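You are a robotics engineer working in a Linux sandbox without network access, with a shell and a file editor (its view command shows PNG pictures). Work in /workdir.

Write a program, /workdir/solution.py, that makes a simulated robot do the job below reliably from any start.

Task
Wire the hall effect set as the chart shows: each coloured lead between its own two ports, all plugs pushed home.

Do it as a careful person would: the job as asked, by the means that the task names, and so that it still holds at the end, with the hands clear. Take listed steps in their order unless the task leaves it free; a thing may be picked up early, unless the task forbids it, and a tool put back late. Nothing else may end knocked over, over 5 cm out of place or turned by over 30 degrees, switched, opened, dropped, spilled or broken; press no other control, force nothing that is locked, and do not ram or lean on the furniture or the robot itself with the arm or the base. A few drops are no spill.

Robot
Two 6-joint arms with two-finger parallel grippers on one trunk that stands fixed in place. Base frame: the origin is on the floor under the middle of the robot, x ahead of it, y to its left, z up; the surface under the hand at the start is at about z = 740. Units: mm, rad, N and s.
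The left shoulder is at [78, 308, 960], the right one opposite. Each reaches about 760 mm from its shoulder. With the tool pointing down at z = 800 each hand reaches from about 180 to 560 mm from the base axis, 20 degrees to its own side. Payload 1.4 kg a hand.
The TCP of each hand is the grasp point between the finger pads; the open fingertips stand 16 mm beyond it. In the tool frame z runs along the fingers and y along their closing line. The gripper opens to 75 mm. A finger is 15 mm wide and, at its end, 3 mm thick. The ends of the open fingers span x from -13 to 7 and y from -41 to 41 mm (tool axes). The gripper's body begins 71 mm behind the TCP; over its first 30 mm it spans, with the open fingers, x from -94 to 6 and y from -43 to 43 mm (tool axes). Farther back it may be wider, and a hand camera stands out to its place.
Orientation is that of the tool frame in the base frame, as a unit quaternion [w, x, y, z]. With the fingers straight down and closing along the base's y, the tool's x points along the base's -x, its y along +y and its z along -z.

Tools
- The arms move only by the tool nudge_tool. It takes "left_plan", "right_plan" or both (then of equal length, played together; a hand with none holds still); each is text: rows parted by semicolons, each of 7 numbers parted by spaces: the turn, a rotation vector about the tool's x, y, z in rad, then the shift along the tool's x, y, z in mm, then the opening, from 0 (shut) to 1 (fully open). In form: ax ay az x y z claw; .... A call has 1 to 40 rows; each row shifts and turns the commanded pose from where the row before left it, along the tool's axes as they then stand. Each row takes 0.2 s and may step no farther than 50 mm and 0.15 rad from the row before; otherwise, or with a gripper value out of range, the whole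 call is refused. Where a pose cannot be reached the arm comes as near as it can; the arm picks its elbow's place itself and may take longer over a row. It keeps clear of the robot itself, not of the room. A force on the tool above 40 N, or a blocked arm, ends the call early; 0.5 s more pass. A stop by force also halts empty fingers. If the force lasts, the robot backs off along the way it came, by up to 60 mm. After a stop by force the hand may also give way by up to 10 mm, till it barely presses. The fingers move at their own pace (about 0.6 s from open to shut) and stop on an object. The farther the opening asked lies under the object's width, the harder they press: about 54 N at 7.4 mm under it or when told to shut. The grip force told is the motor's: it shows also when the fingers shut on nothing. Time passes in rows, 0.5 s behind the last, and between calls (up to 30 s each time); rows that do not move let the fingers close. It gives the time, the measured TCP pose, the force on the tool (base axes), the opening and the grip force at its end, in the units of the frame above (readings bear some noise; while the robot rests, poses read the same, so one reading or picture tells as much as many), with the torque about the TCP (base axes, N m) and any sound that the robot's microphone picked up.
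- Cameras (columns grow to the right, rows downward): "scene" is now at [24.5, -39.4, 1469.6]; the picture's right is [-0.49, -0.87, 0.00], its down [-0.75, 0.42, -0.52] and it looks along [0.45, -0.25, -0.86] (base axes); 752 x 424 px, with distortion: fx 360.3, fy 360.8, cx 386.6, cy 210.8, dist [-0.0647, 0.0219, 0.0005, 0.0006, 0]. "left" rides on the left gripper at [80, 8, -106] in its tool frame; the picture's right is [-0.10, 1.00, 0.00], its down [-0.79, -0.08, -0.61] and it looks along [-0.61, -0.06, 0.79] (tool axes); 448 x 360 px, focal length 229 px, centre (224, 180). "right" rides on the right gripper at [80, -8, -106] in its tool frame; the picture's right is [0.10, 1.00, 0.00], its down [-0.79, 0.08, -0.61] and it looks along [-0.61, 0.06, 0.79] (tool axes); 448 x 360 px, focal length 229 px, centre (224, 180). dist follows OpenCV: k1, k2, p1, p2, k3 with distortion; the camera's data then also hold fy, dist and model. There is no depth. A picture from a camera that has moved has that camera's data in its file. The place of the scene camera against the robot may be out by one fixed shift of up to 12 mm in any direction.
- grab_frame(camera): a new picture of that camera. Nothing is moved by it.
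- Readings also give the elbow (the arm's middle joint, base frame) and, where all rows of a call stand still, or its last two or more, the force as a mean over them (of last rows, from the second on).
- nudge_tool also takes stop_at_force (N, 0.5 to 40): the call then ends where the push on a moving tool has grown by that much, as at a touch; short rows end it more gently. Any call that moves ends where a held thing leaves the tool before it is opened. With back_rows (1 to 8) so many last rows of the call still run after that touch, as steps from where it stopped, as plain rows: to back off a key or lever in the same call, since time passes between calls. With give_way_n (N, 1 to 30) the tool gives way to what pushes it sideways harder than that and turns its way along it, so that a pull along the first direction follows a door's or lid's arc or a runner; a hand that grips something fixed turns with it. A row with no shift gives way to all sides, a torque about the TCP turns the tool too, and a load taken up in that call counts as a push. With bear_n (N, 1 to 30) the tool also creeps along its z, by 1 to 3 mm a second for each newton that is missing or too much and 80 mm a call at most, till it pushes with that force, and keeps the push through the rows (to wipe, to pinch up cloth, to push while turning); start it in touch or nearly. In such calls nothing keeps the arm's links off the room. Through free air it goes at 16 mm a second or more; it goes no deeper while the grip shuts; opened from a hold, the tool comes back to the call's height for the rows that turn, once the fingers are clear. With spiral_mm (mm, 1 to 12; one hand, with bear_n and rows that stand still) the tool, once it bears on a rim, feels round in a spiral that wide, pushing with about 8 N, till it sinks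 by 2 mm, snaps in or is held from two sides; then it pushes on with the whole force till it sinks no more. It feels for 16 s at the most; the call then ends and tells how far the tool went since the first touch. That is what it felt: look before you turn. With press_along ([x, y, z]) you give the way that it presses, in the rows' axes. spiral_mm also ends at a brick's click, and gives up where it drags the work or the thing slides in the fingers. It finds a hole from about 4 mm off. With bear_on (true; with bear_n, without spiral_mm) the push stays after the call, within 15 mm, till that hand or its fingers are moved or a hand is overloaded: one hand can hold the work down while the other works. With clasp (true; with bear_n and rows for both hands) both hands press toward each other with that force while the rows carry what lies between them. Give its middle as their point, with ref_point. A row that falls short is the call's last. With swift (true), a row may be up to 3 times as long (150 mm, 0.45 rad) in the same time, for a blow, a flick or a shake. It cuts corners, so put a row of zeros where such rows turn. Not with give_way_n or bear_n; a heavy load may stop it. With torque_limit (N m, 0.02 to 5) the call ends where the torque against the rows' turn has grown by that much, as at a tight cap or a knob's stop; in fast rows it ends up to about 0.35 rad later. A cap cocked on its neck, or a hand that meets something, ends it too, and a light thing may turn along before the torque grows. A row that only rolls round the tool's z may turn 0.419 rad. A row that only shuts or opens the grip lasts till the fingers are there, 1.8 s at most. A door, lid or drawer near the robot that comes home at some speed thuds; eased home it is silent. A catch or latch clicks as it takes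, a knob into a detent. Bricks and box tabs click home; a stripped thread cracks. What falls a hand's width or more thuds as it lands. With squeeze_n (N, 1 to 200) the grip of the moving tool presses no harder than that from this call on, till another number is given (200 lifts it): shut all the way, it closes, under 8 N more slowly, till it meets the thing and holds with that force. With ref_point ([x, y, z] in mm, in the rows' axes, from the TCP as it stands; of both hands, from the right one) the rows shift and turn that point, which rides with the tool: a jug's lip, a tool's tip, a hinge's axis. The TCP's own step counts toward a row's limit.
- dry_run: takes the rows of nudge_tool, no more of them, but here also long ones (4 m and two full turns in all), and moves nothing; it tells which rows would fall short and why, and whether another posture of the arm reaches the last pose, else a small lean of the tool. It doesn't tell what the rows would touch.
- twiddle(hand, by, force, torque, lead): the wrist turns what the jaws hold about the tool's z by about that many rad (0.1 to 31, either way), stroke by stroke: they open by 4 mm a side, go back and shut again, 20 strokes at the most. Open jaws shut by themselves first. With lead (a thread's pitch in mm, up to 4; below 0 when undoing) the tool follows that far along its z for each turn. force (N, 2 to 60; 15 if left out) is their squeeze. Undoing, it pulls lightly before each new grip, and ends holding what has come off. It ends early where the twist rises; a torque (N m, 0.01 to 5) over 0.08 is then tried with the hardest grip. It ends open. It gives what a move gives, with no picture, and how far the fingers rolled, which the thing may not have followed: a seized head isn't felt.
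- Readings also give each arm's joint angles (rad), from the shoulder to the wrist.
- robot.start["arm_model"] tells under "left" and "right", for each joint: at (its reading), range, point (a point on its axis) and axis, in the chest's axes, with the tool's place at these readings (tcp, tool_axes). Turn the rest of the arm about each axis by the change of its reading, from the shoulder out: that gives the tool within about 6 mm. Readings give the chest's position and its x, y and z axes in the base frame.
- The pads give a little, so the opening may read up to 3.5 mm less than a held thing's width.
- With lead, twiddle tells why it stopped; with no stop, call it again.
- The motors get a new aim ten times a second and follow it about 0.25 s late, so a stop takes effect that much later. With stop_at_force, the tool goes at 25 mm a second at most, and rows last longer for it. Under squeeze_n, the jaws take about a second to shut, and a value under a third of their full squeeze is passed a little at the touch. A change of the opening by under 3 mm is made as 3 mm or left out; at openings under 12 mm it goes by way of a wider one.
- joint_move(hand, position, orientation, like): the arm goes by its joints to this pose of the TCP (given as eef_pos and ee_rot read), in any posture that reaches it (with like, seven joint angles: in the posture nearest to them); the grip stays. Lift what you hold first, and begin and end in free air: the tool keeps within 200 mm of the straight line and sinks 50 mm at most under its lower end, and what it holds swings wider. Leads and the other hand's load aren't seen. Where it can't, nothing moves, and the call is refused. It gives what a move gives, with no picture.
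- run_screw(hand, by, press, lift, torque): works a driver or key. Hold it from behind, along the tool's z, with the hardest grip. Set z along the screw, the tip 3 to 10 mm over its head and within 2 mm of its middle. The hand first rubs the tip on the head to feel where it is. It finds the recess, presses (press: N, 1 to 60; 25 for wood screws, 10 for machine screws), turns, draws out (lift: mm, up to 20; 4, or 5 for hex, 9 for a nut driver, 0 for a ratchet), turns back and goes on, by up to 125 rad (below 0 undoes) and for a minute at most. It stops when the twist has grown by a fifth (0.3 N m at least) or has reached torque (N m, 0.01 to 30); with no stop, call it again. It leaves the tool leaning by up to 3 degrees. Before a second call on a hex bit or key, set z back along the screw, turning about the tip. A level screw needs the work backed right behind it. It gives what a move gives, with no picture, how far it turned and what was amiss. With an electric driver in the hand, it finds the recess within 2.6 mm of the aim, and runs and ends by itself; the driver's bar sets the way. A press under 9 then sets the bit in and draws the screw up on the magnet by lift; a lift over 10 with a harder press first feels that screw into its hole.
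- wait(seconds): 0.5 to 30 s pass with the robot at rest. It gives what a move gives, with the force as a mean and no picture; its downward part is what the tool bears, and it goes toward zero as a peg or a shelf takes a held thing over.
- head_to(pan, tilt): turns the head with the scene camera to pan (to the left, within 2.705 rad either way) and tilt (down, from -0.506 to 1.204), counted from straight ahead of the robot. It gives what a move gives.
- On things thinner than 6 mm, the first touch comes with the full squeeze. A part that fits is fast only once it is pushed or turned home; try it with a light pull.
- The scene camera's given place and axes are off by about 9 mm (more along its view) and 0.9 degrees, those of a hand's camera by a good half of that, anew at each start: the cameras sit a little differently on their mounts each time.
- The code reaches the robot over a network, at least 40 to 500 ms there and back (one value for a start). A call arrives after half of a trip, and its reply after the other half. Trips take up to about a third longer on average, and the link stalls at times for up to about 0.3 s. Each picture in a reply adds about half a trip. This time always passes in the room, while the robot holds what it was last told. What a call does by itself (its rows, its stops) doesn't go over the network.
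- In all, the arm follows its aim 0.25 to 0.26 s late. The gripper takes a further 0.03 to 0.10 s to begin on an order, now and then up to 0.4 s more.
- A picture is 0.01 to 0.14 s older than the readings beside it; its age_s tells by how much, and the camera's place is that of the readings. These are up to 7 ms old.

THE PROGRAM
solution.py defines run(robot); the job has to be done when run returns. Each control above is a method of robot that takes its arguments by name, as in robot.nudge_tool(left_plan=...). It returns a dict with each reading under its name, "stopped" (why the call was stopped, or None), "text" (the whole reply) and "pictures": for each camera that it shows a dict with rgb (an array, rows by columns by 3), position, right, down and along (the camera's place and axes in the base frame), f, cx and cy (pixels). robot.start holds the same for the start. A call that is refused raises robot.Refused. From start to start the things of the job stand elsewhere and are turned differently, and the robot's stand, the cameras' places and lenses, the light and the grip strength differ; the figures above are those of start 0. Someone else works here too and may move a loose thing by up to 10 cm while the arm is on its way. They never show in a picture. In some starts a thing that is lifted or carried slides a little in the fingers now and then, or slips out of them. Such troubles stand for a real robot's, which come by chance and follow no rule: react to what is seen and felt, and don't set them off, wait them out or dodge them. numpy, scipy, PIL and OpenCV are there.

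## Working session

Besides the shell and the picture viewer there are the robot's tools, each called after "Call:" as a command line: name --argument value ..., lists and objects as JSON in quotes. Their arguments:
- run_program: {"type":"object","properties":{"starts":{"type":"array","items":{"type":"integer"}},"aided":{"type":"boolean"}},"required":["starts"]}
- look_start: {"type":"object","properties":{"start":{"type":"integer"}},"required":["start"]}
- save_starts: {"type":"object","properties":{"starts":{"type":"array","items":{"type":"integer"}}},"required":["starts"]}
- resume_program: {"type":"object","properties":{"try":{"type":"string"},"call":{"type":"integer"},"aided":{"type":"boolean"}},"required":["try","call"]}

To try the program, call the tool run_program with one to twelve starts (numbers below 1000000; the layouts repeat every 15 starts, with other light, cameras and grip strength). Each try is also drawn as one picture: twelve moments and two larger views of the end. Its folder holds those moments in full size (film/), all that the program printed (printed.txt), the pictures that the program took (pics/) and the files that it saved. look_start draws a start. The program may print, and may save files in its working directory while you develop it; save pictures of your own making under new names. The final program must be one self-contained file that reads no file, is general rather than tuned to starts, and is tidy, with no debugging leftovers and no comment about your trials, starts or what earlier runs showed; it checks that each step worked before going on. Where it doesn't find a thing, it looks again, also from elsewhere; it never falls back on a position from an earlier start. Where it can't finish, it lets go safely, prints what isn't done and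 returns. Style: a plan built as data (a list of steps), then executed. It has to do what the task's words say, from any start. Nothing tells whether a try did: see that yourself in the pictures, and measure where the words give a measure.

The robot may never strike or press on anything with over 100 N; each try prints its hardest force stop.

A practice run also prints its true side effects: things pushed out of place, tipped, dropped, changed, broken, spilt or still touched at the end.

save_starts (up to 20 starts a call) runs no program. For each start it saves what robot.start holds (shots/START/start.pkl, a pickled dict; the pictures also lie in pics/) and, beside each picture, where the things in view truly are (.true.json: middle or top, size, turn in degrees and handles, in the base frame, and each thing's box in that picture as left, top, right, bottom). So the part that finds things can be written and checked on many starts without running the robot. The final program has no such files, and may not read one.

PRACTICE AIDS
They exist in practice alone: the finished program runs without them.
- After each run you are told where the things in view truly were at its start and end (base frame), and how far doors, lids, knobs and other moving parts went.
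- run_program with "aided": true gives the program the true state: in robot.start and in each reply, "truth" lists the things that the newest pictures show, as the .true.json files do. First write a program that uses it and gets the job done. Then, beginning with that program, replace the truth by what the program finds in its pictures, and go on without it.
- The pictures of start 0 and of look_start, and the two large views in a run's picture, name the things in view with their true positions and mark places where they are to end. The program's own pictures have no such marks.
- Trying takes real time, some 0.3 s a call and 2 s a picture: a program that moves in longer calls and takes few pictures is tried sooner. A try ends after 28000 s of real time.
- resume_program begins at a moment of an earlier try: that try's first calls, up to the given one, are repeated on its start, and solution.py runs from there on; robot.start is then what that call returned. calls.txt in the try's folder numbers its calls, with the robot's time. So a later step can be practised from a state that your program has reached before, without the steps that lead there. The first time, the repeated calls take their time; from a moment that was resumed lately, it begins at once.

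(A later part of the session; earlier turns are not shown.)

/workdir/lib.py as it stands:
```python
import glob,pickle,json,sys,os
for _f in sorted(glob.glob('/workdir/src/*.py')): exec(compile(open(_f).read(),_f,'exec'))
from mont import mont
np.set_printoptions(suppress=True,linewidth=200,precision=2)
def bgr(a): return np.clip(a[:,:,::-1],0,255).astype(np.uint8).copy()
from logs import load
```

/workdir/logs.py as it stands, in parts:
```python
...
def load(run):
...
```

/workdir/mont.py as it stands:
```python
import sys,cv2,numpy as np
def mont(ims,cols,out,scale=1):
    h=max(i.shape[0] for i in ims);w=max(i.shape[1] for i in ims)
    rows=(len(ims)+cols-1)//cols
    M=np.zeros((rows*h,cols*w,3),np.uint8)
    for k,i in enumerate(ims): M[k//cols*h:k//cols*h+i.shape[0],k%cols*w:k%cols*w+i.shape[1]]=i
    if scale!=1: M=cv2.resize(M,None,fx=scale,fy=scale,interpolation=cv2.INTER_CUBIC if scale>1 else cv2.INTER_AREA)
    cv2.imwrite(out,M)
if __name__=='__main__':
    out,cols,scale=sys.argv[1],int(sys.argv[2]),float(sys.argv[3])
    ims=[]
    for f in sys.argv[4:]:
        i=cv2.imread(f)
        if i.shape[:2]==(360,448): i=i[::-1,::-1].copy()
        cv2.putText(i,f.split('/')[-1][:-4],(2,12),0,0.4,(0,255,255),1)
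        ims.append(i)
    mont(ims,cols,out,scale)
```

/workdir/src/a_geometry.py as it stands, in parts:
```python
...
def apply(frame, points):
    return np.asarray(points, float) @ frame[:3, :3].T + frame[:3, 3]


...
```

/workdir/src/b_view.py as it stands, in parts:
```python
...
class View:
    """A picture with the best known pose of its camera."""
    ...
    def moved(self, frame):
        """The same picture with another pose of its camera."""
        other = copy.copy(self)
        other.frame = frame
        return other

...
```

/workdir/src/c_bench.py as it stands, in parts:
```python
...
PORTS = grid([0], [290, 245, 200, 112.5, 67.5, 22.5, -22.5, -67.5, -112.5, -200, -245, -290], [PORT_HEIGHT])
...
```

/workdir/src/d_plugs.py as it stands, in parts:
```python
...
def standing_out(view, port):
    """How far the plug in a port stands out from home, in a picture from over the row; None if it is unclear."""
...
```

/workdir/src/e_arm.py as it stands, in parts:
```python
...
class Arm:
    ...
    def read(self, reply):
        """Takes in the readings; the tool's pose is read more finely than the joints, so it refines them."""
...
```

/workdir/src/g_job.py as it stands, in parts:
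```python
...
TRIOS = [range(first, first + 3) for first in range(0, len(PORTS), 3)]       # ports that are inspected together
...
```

View /workdir/v/a.png

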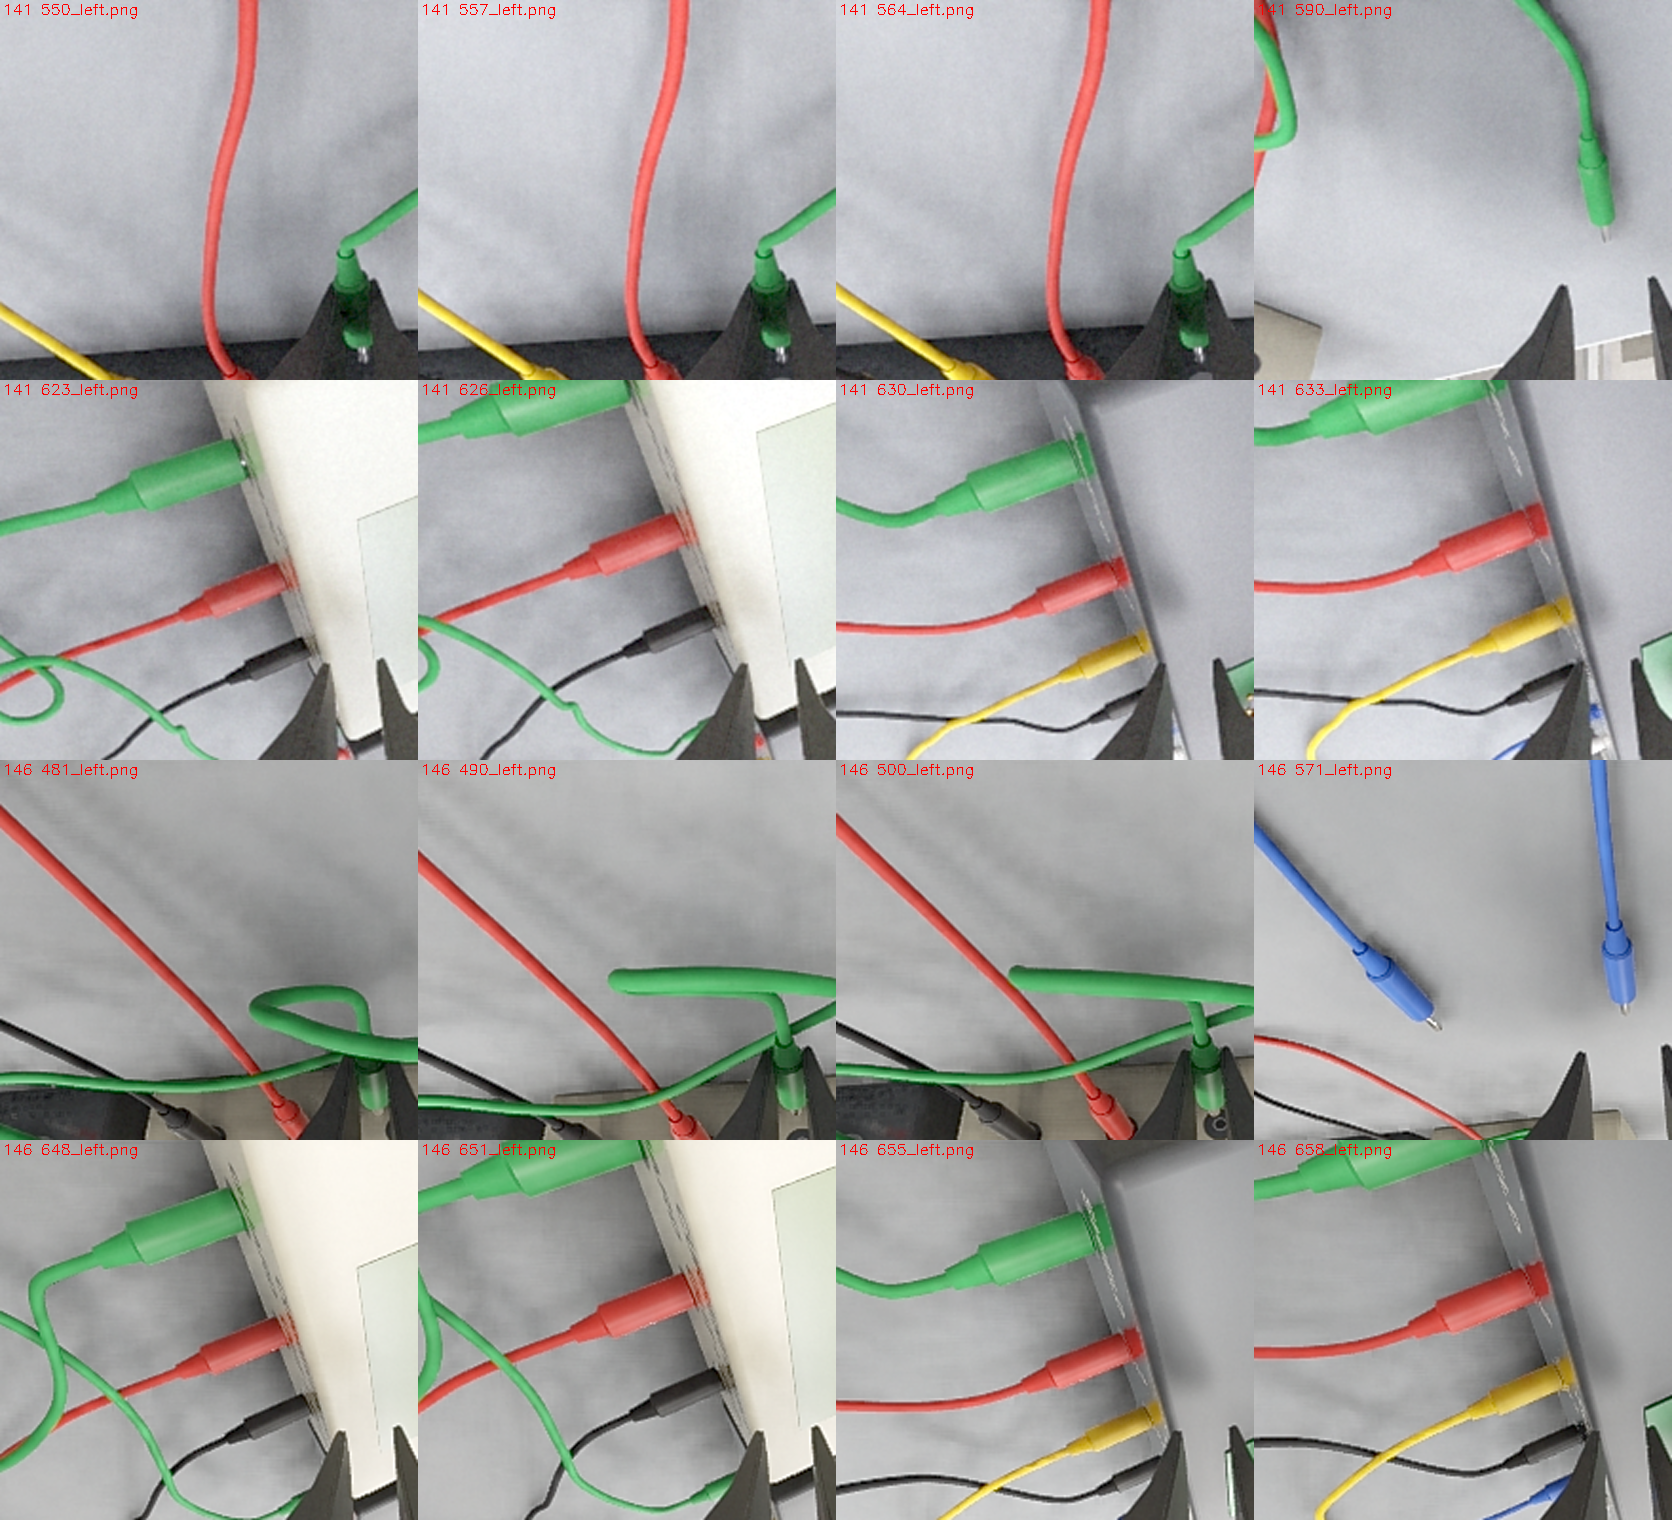

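```bash
cd /workdir && cat > an24.py <<'EOF'
# measured gaps against the true depth, and what came before short plugs
import glob,re,sys,collections,numpy as np
G=collections.defaultdict(list); homes=collections.defaultdict(list); left=[]; again=[]
for pre in sys.argv[1:]:
  for run in sorted(glob.glob(f'runs/{pre}_*')):
    short={}; last=None; L=open(run+'/printed.txt').read().splitlines()
    for i,s in enumerate(L):
        if m:=re.match(r'\s+MOVED #\d+ (\w+) (\S+) \S+ -> \[([\d.]+)',s):
            short[m[2]]=round(543-float(m[3]))%50
            if last and short[m[2]]: homes['short'].append((run[5:],m[2],short[m[2]],last))
        if s.startswith('    home'): last=s.strip()
        if 'press_again' in s: last='again'; again.append(run)
        if s.startswith('    gaps'):
            w=s.split()[2:]
            for p,g in zip(w[::2],w[1::2]):
                if p in('GUARD','SHIELD'): G['green'].append(float(g) if g!='?' else np.nan)
                else: G[short.get(p,0)].append(float(g) if g!='?' else np.nan)
    left+=[(run[5:],p,v) for p,v in short.items() if v]
for k,v in G.items():
    v=np.array(v); print(k,len(v),'unseen',np.isnan(v).sum(), np.sort(v[~np.isnan(v)]).round(2) if len(v)<40 else ('pct 50 80 90 95 99',np.nanpercentile(v,[50,80,90,95,99]).round(2)))
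print('left short',left); print('again',len(again))
for h in homes['short']: print(*h)
EOF
python3 an24.py 028 030 034 038
```

```text
green 122 unseen 0 ('pct 50 80 90 95 99', array([-0.08,  0.05,  0.16,  0.24,  0.69]))
0 578 unseen 5 ('pct 50 80 90 95 99', array([0.05, 0.33, 0.57, 0.81, 1.05]))
1 13 unseen 0 [0.14 0.29 0.4  0.56 0.87 1.11 1.12 1.37 1.52 1.69 1.99 2.01 2.04]
2 1 unseen 0 [1.8]
left short [('028_start61', 'FIELD', 1), ('028_start63', '3', 1), ('030_start73', '4', 1), ('030_start74', '4', 1), ('034_start93', 'LO', 1)]
again 26
028_start60 2 1 home 14:15.7!(-1) 17:15.9!(-1)
028_start61 FIELD 1 home 14:11.5(-5) 17:13.2(-3) 20:15.9!(-1) 22:15.8!(-1)
028_start63 3 1 home 14:9.7(-5) 17:10.3(-5) 20:10.3(-4) 22:10.7(-4) 24:13.9!(-1) 22:14.6!(-1)
030_start66 PROBE 1 home 14:12.5(-4) 17:16.2!(-1) 20:16.1!(-1)
030_start73 2 1 home 14:15.4!(-1) 17:15.2!(-1)
030_start73 4 1 home 14:15.8(-2) 17:16.7!(-1) 20:16.8!(-1)
030_start74 4 1 home 14:15.4!(-1) 17:15.2!(-1)
034_start92 3 34 home 14:13.8!(0) 17:13.5!(0)
034_start93 OUT- 2 home 14:9.7(-5) 17:10.0(-4) 20:12.4!(-2) 22:12.7!(-2)
034_start93 LO 1 home 14:12.7(-4) 17:12.9(-4) 20:15.4!(-2) 22:15.4!(-1)
034_start93 OUT- 1 again
034_start96 OUT+ 1 home 14:13.3(-4) 17:15.9(-2) 20:16.8!(-1) 22:16.6!(-1)
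034_start98 OUT- 1 home 14:9.4!(-1) 17:11.7!(-1)
038_start117 FIELD 1 home 14:11.2(-4) 17:14.6!(-1) 20:14.7!(-1)
038_start117 PROBE 1 home 14:9.2(-5) 17:9.5(-4) 20:12.7!(-1) 22:12.7!(-1)
038_start119 PROBE 1 home 14:13.8(-6) 17:14.6(-5) 20:15.2(-4) 22:15.1(-4) 24:18.1!(-1) 22:18.4!(-1)
```

```bash
cd /workdir && cat logs.py | head -20; cat > an25.py <<'EOF'
# per-view gaps in the inspection pictures of logged runs
from lib import *
rows=[]
for run in sys.argv[1:]:
    st,LOG=load(run); bench=None
    for l in LOG:
        if l['kind']=='pic' and 'frame' in l and l['args'][0]==([],):
            v=View(l['pic']).moved(l['frame']); y=v.frame[1,3]; out=1 if l['cam']=='left' else -1
            trio=min([t for t in TRIOS if (PORTS[t[0],1]<0)==(out<0)],key=lambda t:abs(out*y-np.abs(PORTS[t,1]).max()-65))
            beyond=out*y-np.abs(PORTS[trio,1]).max(); order=sorted(trio,key=lambda p:-abs(PORTS[p,1]))
            outs=[standing_out(v,p) for p in order]; true=[]
            for p in order:
                w=apply(l['bench'],PORTS[p]); T=[t['centre'] for t in l['truth'] if t['name'].endswith('plug') and abs(t['centre'][2]-776)<4 and abs(t['centre'][1]-w[1])<22]
                true.append((543-T[0][0])%50 if T else np.nan)
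            rows.append((run[5:],l['call'],TRIOS.index(trio),beyond,[np.nan if o is None else o for o in outs],true))
pickle.dump(rows,open('/tmp/an25_%s.pkl'%sys.argv[1][5:],'wb'))
EOF
ls -d runs/0{28,30,34,38}_* | xargs -P 4 -n 4 python3 an25.py; python3 - <<'EOF'
import glob,pickle,numpy as np
np.set_printoptions(suppress=True,precision=2,linewidth=200)
R=[r for f in glob.glob('/tmp/an25_*.pkl') for r in pickle.load(open(f,'rb'))]
print(len(R))
for trio in range(4):
  for lo,hi in((66,80),(45,58)):
    O=np.array([r[4] for r in R if r[2]==trio and lo<r[3]<hi and not np.nansum(r[5])])
    D=O-O[:,1:2]
    print(trio,lo,len(O),'nan',np.isnan(O).sum(0),'abs',np.nanmean(O,0),np.nanstd(O,0),'rel to middle',np.nanmean(D,0),np.nanstd(D,0))
for r in sorted(R):
    if np.nansum(r[5]): print(r[0],r[1],r[2],round(r[3]),np.array(r[4]),r[5])
EOF
```

```text
import pickle,glob
def load(run):
    items=[]
    for name in sorted(glob.glob(run+'/log*.pkl'),key=lambda n:(len(n),n)):
        with open(name,'rb') as f:
            while True:
                try: items.append(pickle.load(f))
                except Exception: break
    if isinstance(items[0],tuple): return items[0]
    return items[0],items[1:]
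495
0 66 54 nan [0 0 1] abs [-0.08  0.02  0.01] [0.77 0.79 0.67] rel to middle [-0.11  0.   -0.02] [0.42 0.   0.37]
0 45 54 nan [4 0 1] abs [-0.09  0.03  0.04] [0.65 0.66 0.56] rel to middle [-0.14  0.    0.03] [0.42 0.   0.28]
1 66 63 nan [0 0 1] abs [-0.83 -0.56 -0.23] [0.93 0.96 0.88] rel to middle [-0.28  0.    0.32] [0.48 0.   0.42]
1 45 63 nan [13  0  0] abs [-0.76 -0.85 -0.24] [1.2  1.01 0.97] rel to middle [0.14 0.   0.61] [0.46 0.   0.43]
2 66 55 nan [0 0 0] abs [ 0.5   0.05 -0.09] [0.68 0.65 0.57] rel to middle [ 0.45  0.   -0.14] [0.32 0.   0.25]
2 45 55 nan [1 0 0] abs [0.69 0.08 0.06] [0.88 0.83 0.81] rel to middle [ 0.61  0.   -0.02] [0.27 0.   0.21]
3 66 50 nan [0 3 2] abs [-0.19 -0.42 -0.2 ] [0.69 0.68 0.64] rel to middle [0.21 0.   0.28] [0.27 0.   0.38]
3 45 51 nan [0 3 1] abs [-0.01 -0.4  -0.22] [0.69 0.62 0.62] rel to middle [0.39 0.   0.18] [0.23 0.   0.34]
028_start60 429 1 77 [-2.72 -1.43 -0.62] [nan, 0.0, 1.0]
028_start60 432 1 52 [-2.5  -2.13 -0.34] [nan, 0.0, 1.0]
028_start61 534 3 74 [ 0.33  0.25 -0.23] [1.0, 0.0, 0.0]
028_start61 537 3 51 [0.99 0.47 0.43] [1.0, 0.0, 0.0]
028_start63 573 2 76 [1.97 1.77 2.44] [0.0, 0.0, 1.0]
028_start63 576 2 50 [-0.36 -0.8   0.15] [0.0, 0.0, 1.0]
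030_start66 474 2 76 [ 0.98 -0.71 -0.9 ] [1.0, 0.0, 0.0]
030_start66 477 2 53 [ 1.15 -0.4  -0.49] [1.0, 0.0, 0.0]
030_start73 472 1 75 [-1.19 -1.05  0.23] [nan, 0.0, 1.0]
030_start73 475 1 52 [-0.5  -0.81  1.04] [nan, 0.0, 1.0]
030_start73 503 2 73 [ 0.26 -0.12 -0.62] [0.0, 1.0, 0.0]
030_start73 506 2 50 [ 0.43  0.18 -0.17] [0.0, 1.0, 0.0]
030_start74 440 2 75 [1.75 2.66 1.06] [0.0, 1.0, 0.0]
030_start74 443 2 51 [1.94 2.1  1.27] [0.0, 1.0, 0.0]
034_start93 534 0 72 [0.54 1.35 2.41] [nan, 0.0, 2.0]
034_start93 537 0 52 [0.58 1.06 2.56] [nan, 0.0, 2.0]
034_start93 595 3 73 [-0.22  0.52 -0.17] [0.0, 1.0, 0.0]
034_start93 598 3 52 [-1.04 -0.61 -1.12] [0.0, 1.0, 0.0]
034_start96 470 0 72 [0.06 1.73 0.09] [nan, 1.0, 0.0]
034_start96 475 0 52 [-0.68  0.5  -0.48] [nan, 1.0, 0.0]
034_start98 440 0 73 [1.78 1.56 2.88] [nan, 0.0, 1.0]
034_start98 443 0 52 [1.38 0.63 2.02] [nan, 0.0, 1.0]
038_start112 470 3 74 [0.94 0.5  3.17] [0.0, 0.0, 2.0]
038_start112 473 3 52 [0.85 0.52 2.74] [0.0, 0.0, 2.0]
038_start117 437 2 74 [ 1.7  -0.37 -0.51] [1.0, 0.0, 0.0]
038_start117 440 2 51 [1.99 0.06 0.16] [1.0, 0.0, 0.0]
038_start117 464 3 72 [ 1.22 -0.3   0.16] [1.0, 0.0, 0.0]
038_start117 467 3 52 [ 0.77 -0.12 -0.26] [1.0, 0.0, 0.0]
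038_start119 453 2 75 [2.96 0.95 0.77] [1.0, 0.0, 0.0]
038_start119 456 2 53 [3.04 1.19 1.14] [1.0, 0.0, 0.0]
```

```bash
cd /workdir && cmp solution.py keep/final_039.py && echo same && wc -l solution.py src/*.py && grep -n "def push_home" -A75 src/g_job.py
```

```text
same
  2070 solution.py
   104 src/a_geometry.py
    93 src/b_view.py
   156 src/c_bench.py
   419 src/d_plugs.py
   368 src/e_arm.py
   206 src/f_plan.py
   684 src/g_job.py
    40 src/h_run.py
  4140 total
560:    def push_home(self, port, roll):
561-        """Pushes harder and harder until the plug snaps in, and then once more; gives whether it did.
562-
563-        A hand that goes on beyond home without a snap has lost its hold, and stops.
564-        """
565-        for force in SEATING_FORCES:
566-            depth = self.shove(port, roll, force, WIGGLE)
567-            if self.arm.has_heard("snap"):
568-                self.shove(port, roll, min(force + 3, 22))
569-                return True
570-            if depth > PIN_DEPTH + 6:
571-                break
572-        return False
573-
574-    def pull_out(self, port, roll, forces):
575-        """Pulls harder and harder until the hand comes away; gives whether it did so with the plug."""
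576-        self.arm.relax()
577-        start = self.pin_in(port)[0]
578-        for force in forces:
579-            if self.shove(port, roll, -force, WIGGLE) < start - 12:
580-                self.arm.relax()
581-                return self.is_holding()
582-        return False
583-
584-    def let_go(self, roll):
585-        self.held = None
586-        self.arm.relax()
587-        self.arm.grip(23.0)
588-        self.arm.move(shifted(self.arm.tool, turn([roll, 0, 0]) @ [-14, 0, 32]), speed=100, rest=0)
589-
590-    def recover(self):
591-        """Opens the fingers; what they hold, unless it sticks in a port, is first put back or else straight down."""
592-        taken = self.standing | self.filled
593-        if self.is_holding() and all(np.linalg.norm(self.pin_in(port) - AHEAD * 12) > 16 for port in taken):
594-            self.mishaps.append(self.grip.piece)
595-            with contextlib.suppress(Trouble):
596-                self.set_down(self.grip)
597-            below = self.grip.moved_to(self.grip.piece.at(self.arm.tool[:3, 3]))
598-            if self.is_holding() and below.is_possible(self.filled):
599-                with contextlib.suppress(Trouble):
600-                    self.set_down(below)
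601-        if self.grip and self.arm.opening == 0:
602-            self.arm.grip(22.0)
603-
604-    # the steps of the plan
605-
606-    def work_on(self, colour, loops=()):
607-        """Does the next thing for a lead; if that fails, says why and lets go safely."""
608-        self.tries += 1
609-        try:
610-            for action, argument in self.next_actions(colour, loops):
611-                action(argument)
612-        except Trouble as trouble:
613-            print(f"{colour} lead: {trouble}")
614-            self.setbacks[colour] += len(self.open_ports(colour)) == 1
615-            self.recover()
616-
617-    def reorder(self, rank):
618-        """Sorts the leads from this rank on; gives those that are still to be wired, with their loose plugs."""
619-        waiting = [colour for colour in self.order[rank:] if self.open_ports(colour)]
620-        if not waiting:
621-            return []
622-        survey = Survey(next(self.scene_views())[0])
623-        plugs = {colour: survey.plugs(colour)[:len(self.open_ports(colour))] for colour in waiting}
624-        order = best_order(plugs, self.chart, self.wired)
625-        self.order[rank:] = [*order, *(colour for colour in self.order[rank:] if colour not in order)]
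626-        return [(colour, plugs[colour]) for colour in order]
627-
628-    def choose_lead(self, rank):
629-        """Settles which lead comes next, and first stows any that would get trapped under the coming loops."""
630-        coming = []
631-        for colour, plugs in self.reorder(rank):
632-            may_move = not self.anchors(colour) and self.stowed.count(colour) < TRIES_TO_STOW
633-            if may_move and gets_trapped(plugs, self.loops, coming):
634-                self.stowed.append(colour)
635-                self.work_on(colour, coming)
```

```bash
cd /workdir; ls
```

```text
__pycache__
an1.py
an10.py
an11.py
an12.py
an13.py
an14.py
an15.py
an16.py
an17.py
an18.pkl
an18.py
an19.py
an2.py
an20.py
an21.py
an22.py
an23.py
an23_025.pkl
an23_028.pkl
an23_030.pkl
an23_034.pkl
an24.py
an25.py
an3.py
an4.py
an5.py
an6.py
an7.py
an8.py
an9.py
b.sh
ba.py
ba2.py
ba3.py
ba4.py
ba5.py
ba6.py
br.sh
cam.py
cmp.py
common.py
dev
ed.py
ends.py
gaps_025.pkl
gd.py
ge.py
ge2.pkl
ge2.py
ge3.py
green.py
gv.py
gw.py
hand.py
hk.py
hp.py
keep
kin.py
lib.py
logs.py
mkheld.py
mont.py
off.py
pics
pl.py
pv.py
replay.py
runs
same.py
sc.py
sc2.py
shots
sm.sh
sm2.sh
solution.py
src
start0
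states
t1.py
t2.py
t3.py
t4.py
t5.py
tc.py
tf.py
tg.py
th0.py
th1.py
th2.py
th3.py
th4.py
tp.py
tpl.py
tr.py
tr2.py
ts.py
tv.py
v
```

```bash
cd /workdir && sed -n 1,330p src/g_job.py
```

```text
# ---------------------------------------------------------------- the job

HEAD_TILT = 0.92
CARRY_HEIGHT = 85.0                           # of the tool over the table
SEATING_FORCES, PULLING_FORCES = (14, 17, 20, 22, 24), (7, 9, 12, 15, 18, 21)
WIGGLE, WIDE_WIGGLE = (0.028, 0.028), (0.1, 0.03)      # up and down, and to the sides
GIVE = 0.33                                   # mm by which the readings run ahead of the pin for each newton
SAG = 0.0009                                  # rad by which the pin dips for each newton
SAFE_RISK = 4.5                               # of pinching another cord along with a plug
DOUBTFUL_GAP, OPEN_GAP = 0.8, 2.4             # by which a plug is seen to stand out beyond its neighbours
TRIES_FOR_PORT, TRIES_TO_STOW, TRIES_FOR_LEAD, TRIES_IN_ALL = 7, 2, 14, 80
PATIENCE = 6                                  # setbacks with a lead's second end after which the first is unplugged
TRIOS = [range(first, first + 3) for first in range(0, len(PORTS), 3)]       # ports that are inspected together

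# Depths and heights of a pin on its way to a port: over any cord that lies in front of it, and under such a cord.
PIN_WAYS = (((-26, 25), (-12, 25), (-7, 0)), ((-26, -17), (-9, -17), (-7, 0)))


class Job:
    """The steps of the wiring, and what is known between them."""

    def __init__(self, robot):
        self.robot = robot
        self.arms = [Arm(robot, side) for side in ("left", "right")]
        self.arms[0].other, self.arms[1].other = self.arms[::-1]
        self.bench = self.chart = self.head = self.seen = None
        self.pan, self.order, self.tries = 0.0, list(COLOURS), 0
        self.grip = self.held = None          # the grip at work, and the pose in the tool frame of what it holds
        self.filled = set()                   # ports whose plug has snapped in
        self.standing = set()                 # ports in which a plug may stand short of home
        self.inspected = set()                # ports that were looked at since a lead was last handled
        self.freed = set()                    # leads that were lifted clear of the others
        self.stowed = []                      # leads that were laid aside until their turn
        self.jams = []                        # ports in which a plug has jammed
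        self.unplugged = []                   # leads that were taken out of the way of such ports
        self.mishaps = []                     # pieces at which a grip has failed
        self.laid = []                        # places where plugs were laid
        self.setbacks = dict.fromkeys(COLOURS, 0)        # failures with each lead's second end

    @property
    def arm(self):
        return self.grip.arm

    @property
    def wired(self):
        """The leads with both plugs home."""
        return [colour for colour in COLOURS if not self.open_ports(colour)]

    @property
    def loops(self):
        """The pairs of ports between which a cord lies over the table."""
        return [self.chart[colour] for colour in self.wired]

    def open_ports(self, colour=None):
        return [port for port in (self.chart[colour] if colour else range(len(PORTS))) if port not in self.filled]

    def colour_of(self, port):
        return next(colour for colour in COLOURS if port in self.chart[colour])

    def anchors(self, colour):
        """Where a lead's cord leaves those of its plugs that are home."""
        return [PORTS[port] + AHEAD * (BOOT_END - SLEEVE_END) for port in self.chart[colour] if port in self.filled]

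    # looking at the bench

    def park(self):
        """Takes the empty hands up and out of the scene camera's view."""
        for arm in self.arms:
            if np.abs(arm.joints - arm.parked).max() > 0.25:
                low = self.bench is not None and arm.tool[2, 3] < 130
                up = [shifted(arm.tool, UP * (130 - arm.tool[2, 3]) - AHEAD * 20)] if low else []
                arm.move(*(up if arm.route(up) is not None else []), arm.parked, speed=235, rest=0)

    def scene_views(self):
        """Pictures of the bench in its frame: first the usual one, then with the head turned elsewhere."""
        self.park()
        is_seen = False
        for pan, tilt in ((0, 0), (0.3, 0.05), (-0.3, 0.05), (0, -0.15), (0, 0.2)):
            wanted = [self.pan + pan, HEAD_TILT + tilt]
            if self.head != wanted:
                self.robot.head_to(pan=wanted[0], tilt=wanted[1])
                self.head = wanted
            view = View(self.robot.grab_frame(camera="scene")["pictures"]["scene"])
            bench, fit = find_bench(view, self.bench)
            if fit > (0.8 if self.bench is None else 0.6):
                is_seen = True
                yield view.moved(inverse(bench) @ view.frame), bench
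        if not is_seen:
            raise Trouble("the three boxes are not seen")

    def find_set(self):
        """Finds the boxes and reads the chart."""
        for view, bench in self.scene_views():
            self.chart = read_chart(view)
            if self.chart:
                self.bench, self.pan = bench, math.atan2(bench[1, 3], bench[0, 3])
                for arm in self.arms:
                    arm.calibration.bench = bench
                return
        raise Trouble("the chart is not seen clearly")

    def calibrate(self, arm):
        """Looks at the sockets from poses like those of the work, until the arm knows where it is."""
        self.park()
        arm.calibration.errors[BENCH] = arm.other.calibration.errors[BENCH]
        out, good, way_in = arm.outward, 0, UP * 60
        for number in range(12):
            back, inner = max(-170, 365 - arm.bench[0, 3]), out * 20 - arm.bench[1, 3]
            x, y, z, yaw, tilt, roll, opening = [
                (back, out * 156, 110, 0, 0.8, 0, 75), (back + 30, inner + out * 40, 80, -out * 0.3, 0.7, 0, 75),
                (back, inner, 65, out * 0.5, 0.45, 0, 24), (-80, inner + out * 20, 65, 0, 0.5, out * 0.4, 12),
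                (-80, out * 270, 65, 0, 0.55, 0, 24), (back, out * 300, 65, -out * 0.6, 0.45, 0, 24)][number % 6]
            tool = pose([x, y, z], turn([-roll, 0, 0]) @ hand_rotation(yaw, tilt))
            if number >= 6 and good >= 4:
                return
            if (good or z > 70) and arm.can_move(shifted(tool, way_in), tool):
                arm.opening = opening
                arm.move(shifted(tool, way_in), tool)
                arm.look(self.open_ports())
                good, way_in = good + (len(arm.sockets) >= 3), UP * 0
        if good < 3:
            raise Trouble(f"the {arm.side} hand's camera does not find the sockets")

    def failures(self, piece):
        """How often a grip has failed at a piece."""
        return sum(other.colour == piece.colour and np.linalg.norm(other.position - piece.position) < 20
                   for other in self.mishaps)

    def survey(self, colour):
        """The pieces by which a lead can be taken; looks also from elsewhere while none of its plugs is seen."""
        plugs, surveys = [], []
        for view, _ in self.scene_views():
            surveys.append(Survey(view))
            plugs = sorted(surveys[-1].plugs(colour), key=lambda plug: 0.12 * self.failures(plug) - plug.score)
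            if plugs:
                break
        self.seen, plugs = surveys[-1 if plugs else 0], plugs[:len(self.open_ports(colour))]
        return plugs + self.seen.cords(colour, plugs, self.anchors(colour))

    # choosing

    def grips(self, pieces):
        """All ways to take one of the pieces, the best first."""
        found = []
        for piece, arm, backward in itertools.product(pieces, self.arms, (False, True)):
            for tilt in CORD_TILTS if piece.lead else PLUG_TILTS:
                grip = Grip(arm, piece, tilt, backward)
                if grip.is_possible(self.filled):
                    grip.risk = copy.copy(grip).avoid(self.seen.view, self.seen.shares, 3.0) + 5 * self.failures(piece)
                    grip.cost += grip.risk + 8 * max(0.7 - piece.score, 0)
                    if piece.colour not in self.freed and not self.anchors(piece.colour):
                        grip.cost += 1.5 * min(covering(piece.position, self.loops), 2)
                    found.append(grip)
        return sorted(found, key=lambda grip: grip.cost)

    def deliveries(self, grips, ports):
        """Pairs of a grip and a port that its arm can take the plug to, the best first."""
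        found = []
        for grip, port in itertools.product(grips, ports):
            reach = None if grip.backward or grip.piece.lead else roll_for(grip.arm, grip.held(), port)
            if reach:
                distance = np.linalg.norm(PORTS[port] - grip.piece.position)
                found.append((grip.cost + reach[1] + distance / 150, grip, port))
        return [(grip, port) for _, grip, port in sorted(found, key=lambda option: option[0])]

    def places(self, colour, port, allowed, loops):
        """Free places outside these loops, the best first, from which an arm could take a plug to a port."""
        distance = np.mean([arm.bench[0, 3] for arm in self.arms])
        nearest = max(365 - distance, MAT_FRONT + 70)
        options = grid(np.arange(nearest, -104, 15.0), np.arange(-360, 361, 15.0), [0, -0.45, 0.45, -1, 1])
        points = np.c_[options[:, :2], [SLEEVE_RADIUS] * len(options)]
        ahead, partner = yaw_rotations(options[:, 2])[:, :, 0], sum(self.chart[colour]) - port
        crowding = sum(self.seen.crowding(colour, points + ahead * along) * weight
                       for along, weight in ((-22, 10), (-6, 22), (12, 10)))
        tried = sum(0.6 * (np.linalg.norm(points - place.position, axis=1) < 35)
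                    for place in self.laid if place.colour == colour)
        costs = (crowding + np.linalg.norm(points - PORTS[port], axis=1) / 200 + np.abs(options[:, 2])
                 + 2 * ~uncrossed(points.T, PORTS[partner], port, partner) + 4 * covering(points, loops)
                 + np.maximum(395 - distance - options[:, 0], 0) / 40 + np.maximum(options[:, 0] + 135, 0) / 30 + tried)
        takers = [(arm, tilt) for arm in self.arms for tilt in (0.5, 0.6)
                  if roll_for(arm, Grip(arm, Plug(colour, points[0], 0), tilt).held(), port)]

        def is_in_easy_reach(place, arm, tilt):
            farther = place.at(place.position - LEFT * arm.outward * 30 + AHEAD * 10)
            return Grip(arm, farther, tilt).is_possible(self.filled)

        for k in np.argsort(costs)[:len(costs) // 2]:
            place = Plug(colour, points[k], options[k, 2])
            if allowed(place) and any(is_in_easy_reach(place, arm, tilt) for arm, tilt in takers):
                yield place

    def settings_down(self, grip, port, loops=()):
        """The grip as it would stand with its plug laid at one free place or another, the best first.

        A cord that is held too near its plugged end for any of them is taken toward them as far as it goes.
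        """
        piece, anchors = grip.piece, self.anchors(grip.piece.colour)

        def at(place):
            laid = piece.laid(place)
            return grip.moved_to(laid.at(tethered(laid.position, laid, anchors)))

        def allowed(place, short):
            down = at(place)
            return (np.linalg.norm((down.piece.plug().position - place.position)[:2]) < short
                    and np.linalg.norm(down.piece.position - piece.position) > 25 and down.is_possible(self.filled))

        for short in (15, 300) if piece.lead else (1,):
            yield from map(at, self.places(piece.colour, port, lambda place: allowed(place, short), loops))

    def plan_lift(self, grip, ports, loops=()):
        """Actions that lift a lead clear by one plug, lay the other in reach, and deliver or set down the first.

        With loops, both plugs are laid outside them.
        """
        colour, arm = grip.piece.colour, grip.arm
        port = None if loops else next((port for _, port in self.deliveries([grip], ports)), None)
        if port is None:
            port, other = sorted(ports, key=lambda p: -arm.outward * PORTS[p, 1])
            downs = itertools.islice(self.settings_down(grip, port, loops), 0, 30, 6)
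            ends = [(down.piece.position, (self.set_down, down)) for down in downs]
        else:
            other = next(p for p in ports if p != port)
            ends = [(PORTS[port], (self.insert, port))]
        for end, last in ends:
            def allowed(place):
                offset = apply(inverse(place.frame), end)
                return (abs(offset[1]) > 70 and np.linalg.norm(offset) < 280 and abs(place.yaw) < 0.5
                        and all(arm.solve(tool) is not None for tool in laying_path(grip, place, end)))

            for tail in itertools.islice(self.places(colour, other, allowed, loops), 0, 40, 4):
                path = laying_path(grip, tail, end)
                if arm.can_move(*path):
                    return [(self.lift_out, path), last]
        return []

    def plan_shift(self, grip, ports):
        """Actions that bring a plug, once it or its cord is held, to where it can be taken to its port."""
        port = min(ports, key=lambda port: np.linalg.norm(PORTS[port] - grip.piece.position))
        for down in itertools.islice(self.settings_down(grip, port), 0, 16, 4):
            if grip.arm.can_move(down.tool(120), down.tool()):
                return [(self.draw_out if grip.piece.lead else self.set_down, down)]
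        return []

    def ways_for_first_end(self, grips, ports):
        """Grips for a loose lead with what would follow, the best first; a far or tangled lead is lifted clear."""
        colour, direct = self.colour_of(ports[0]), self.deliveries(grips, ports)
        safe = [(grip, port) for grip, port in direct if grip.risk < SAFE_RISK]
        both = [(first, port) for first, port in safe
                if any(uncrossed(first.piece.position, second.piece.position, port, partner)
                       and uncrossed(PORTS[port], second.piece.position, port, partner) for second, partner in safe)]
        far = any(np.linalg.norm(PORTS[port] - grip.piece.position) > 260 for grip, port in both[:1])
        tangled = far or self.seen.touches(colour, filter(self.anchors, COLOURS))
        at_once = (both or safe) if colour in self.freed else ([] if tangled else both)
        yield from ((grip, [(self.insert, port)]) for grip, port in at_once[:6])
        ranked = sorted(grips, key=lambda grip: grip.cost - 1.5 * (grip in dict(direct)))[:16]
        lifters = [grip for grip in ranked if not grip.piece.lead and grip.cost < ranked[0].cost + 4]
        yield from ((grip, self.plan_lift(grip, ports)) for grip in distinct(lifters))
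        yield from ((grip, [(self.insert, port)]) for grip, port in safe[:6])
        yield from ((grip, self.plan_shift(grip, ports)) for grip in ranked)

    def ways_for_second_end(self, grips, ports):
        """Grips for a lead with one plug home and what would follow, the best first."""
        direct = [grip for grip, _ in self.deliveries(grips, ports)]
        safe = [grip for grip in direct if grip.risk < SAFE_RISK]
        for grip in safe[:6] + sorted(grips, key=lambda grip: grip.cost - 1.5 * (grip in direct))[:16]:
            yield grip, [(self.insert, ports[0])] if grip in direct else self.plan_shift(grip, ports)

    def ways_to_stow(self, grips, ports, loops):
        """Grips for a loose lead with the actions that lay it outside these loops, the best first."""
        safe = [grip for grip in grips if grip.risk < SAFE_RISK and not grip.piece.lead]
        for grip in distinct(sorted(safe, key=lambda grip: grip.cost + 3 * (grip.arm.outward * haven(ports)[1] < 0))):
            yield grip, self.plan_lift(grip, ports, loops)

    def next_actions(self, colour, loops=()):
        """What to do next for a lead, as a list of actions with their arguments; with loops, to stow it."""
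        ports = self.open_ports(colour)
        for port in self.standing.intersection(ports):
            return [(self.reseat, port)]
        if len(ports) == 1 and self.setbacks[colour] >= PATIENCE:
            return [(self.start_over, sum(self.chart[colour]) - ports[0])]
        grips = self.grips(self.survey(colour))
        if len(ports) == 1:
            ways = self.ways_for_second_end(grips, ports)
        else:
            ways = self.ways_to_stow(grips, ports, loops) if loops else self.ways_for_first_end(grips, ports)
        for grip, actions in ways:
            if actions and grip.arm.can_move(grip.tool(120), grip.tool()):
                return [(self.pick, grip), *actions]
        raise Trouble("no hand can take it" if grips else "no part of it is seen within reach")

    # handling a lead

    def pick(self, grip):
        """Takes a lying plug or cord: looks at it from above, sets the fingertips on the table beside it, closes."""
        self.grip, self.held, self.inspected = grip, None, set()
        arm, expected, daring = grip.arm, grip.piece, SAFE_RISK + 4 * self.failures(grip.piece)
        self.mishaps.append(expected)
        arm.opening = 25.0
        arm.move(grip.tool(120), grip.tool(50))
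        view, hidden = arm.look(self.open_ports())
        shares = table_shares(view, 61, hidden)
        seen = expected.seen_in(view, shares[expected.colour])
        if seen is None:
            self.mishaps.append(expected)
            raise Trouble(f"the {expected} is not there")
        grip.piece = seen
        grip.risk = grip.avoid(view, shares, 2.0)
        if grip.risk > daring:
            raise Trouble(f"the {grip.piece} lies too close to another cord")
        if not grip.is_possible(self.filled):
            raise Trouble(f"the {grip.piece} cannot be taken as it lies")
        arm.opening = grip.opening
        forward = heading(grip.piece.yaw + math.pi * grip.backward)
        arm.move(shifted(grip.tool(32), -forward * 3), grip.tool(15), speed=120)
        self.touch_table(grip)
        touch, self.held = (arm.q, arm.taken_up), grip.held(arm.tool)
        arm.grip(0)
        width = arm.width
        if not expected.widths[0] < width < expected.widths[1]:
            arm.grip(grip.opening)
            raise Trouble(f"the fingers closed to {width} mm on the {grip.piece}")
        arm.learn_table(*touch)
        arm.move(shifted(arm.tool, UP * 22), speed=100, rest=0)
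        self.mishaps.pop()

    def touch_table(self, grip):
        self.arm.move(grip.tool(2), speed=50, rest=0)
```

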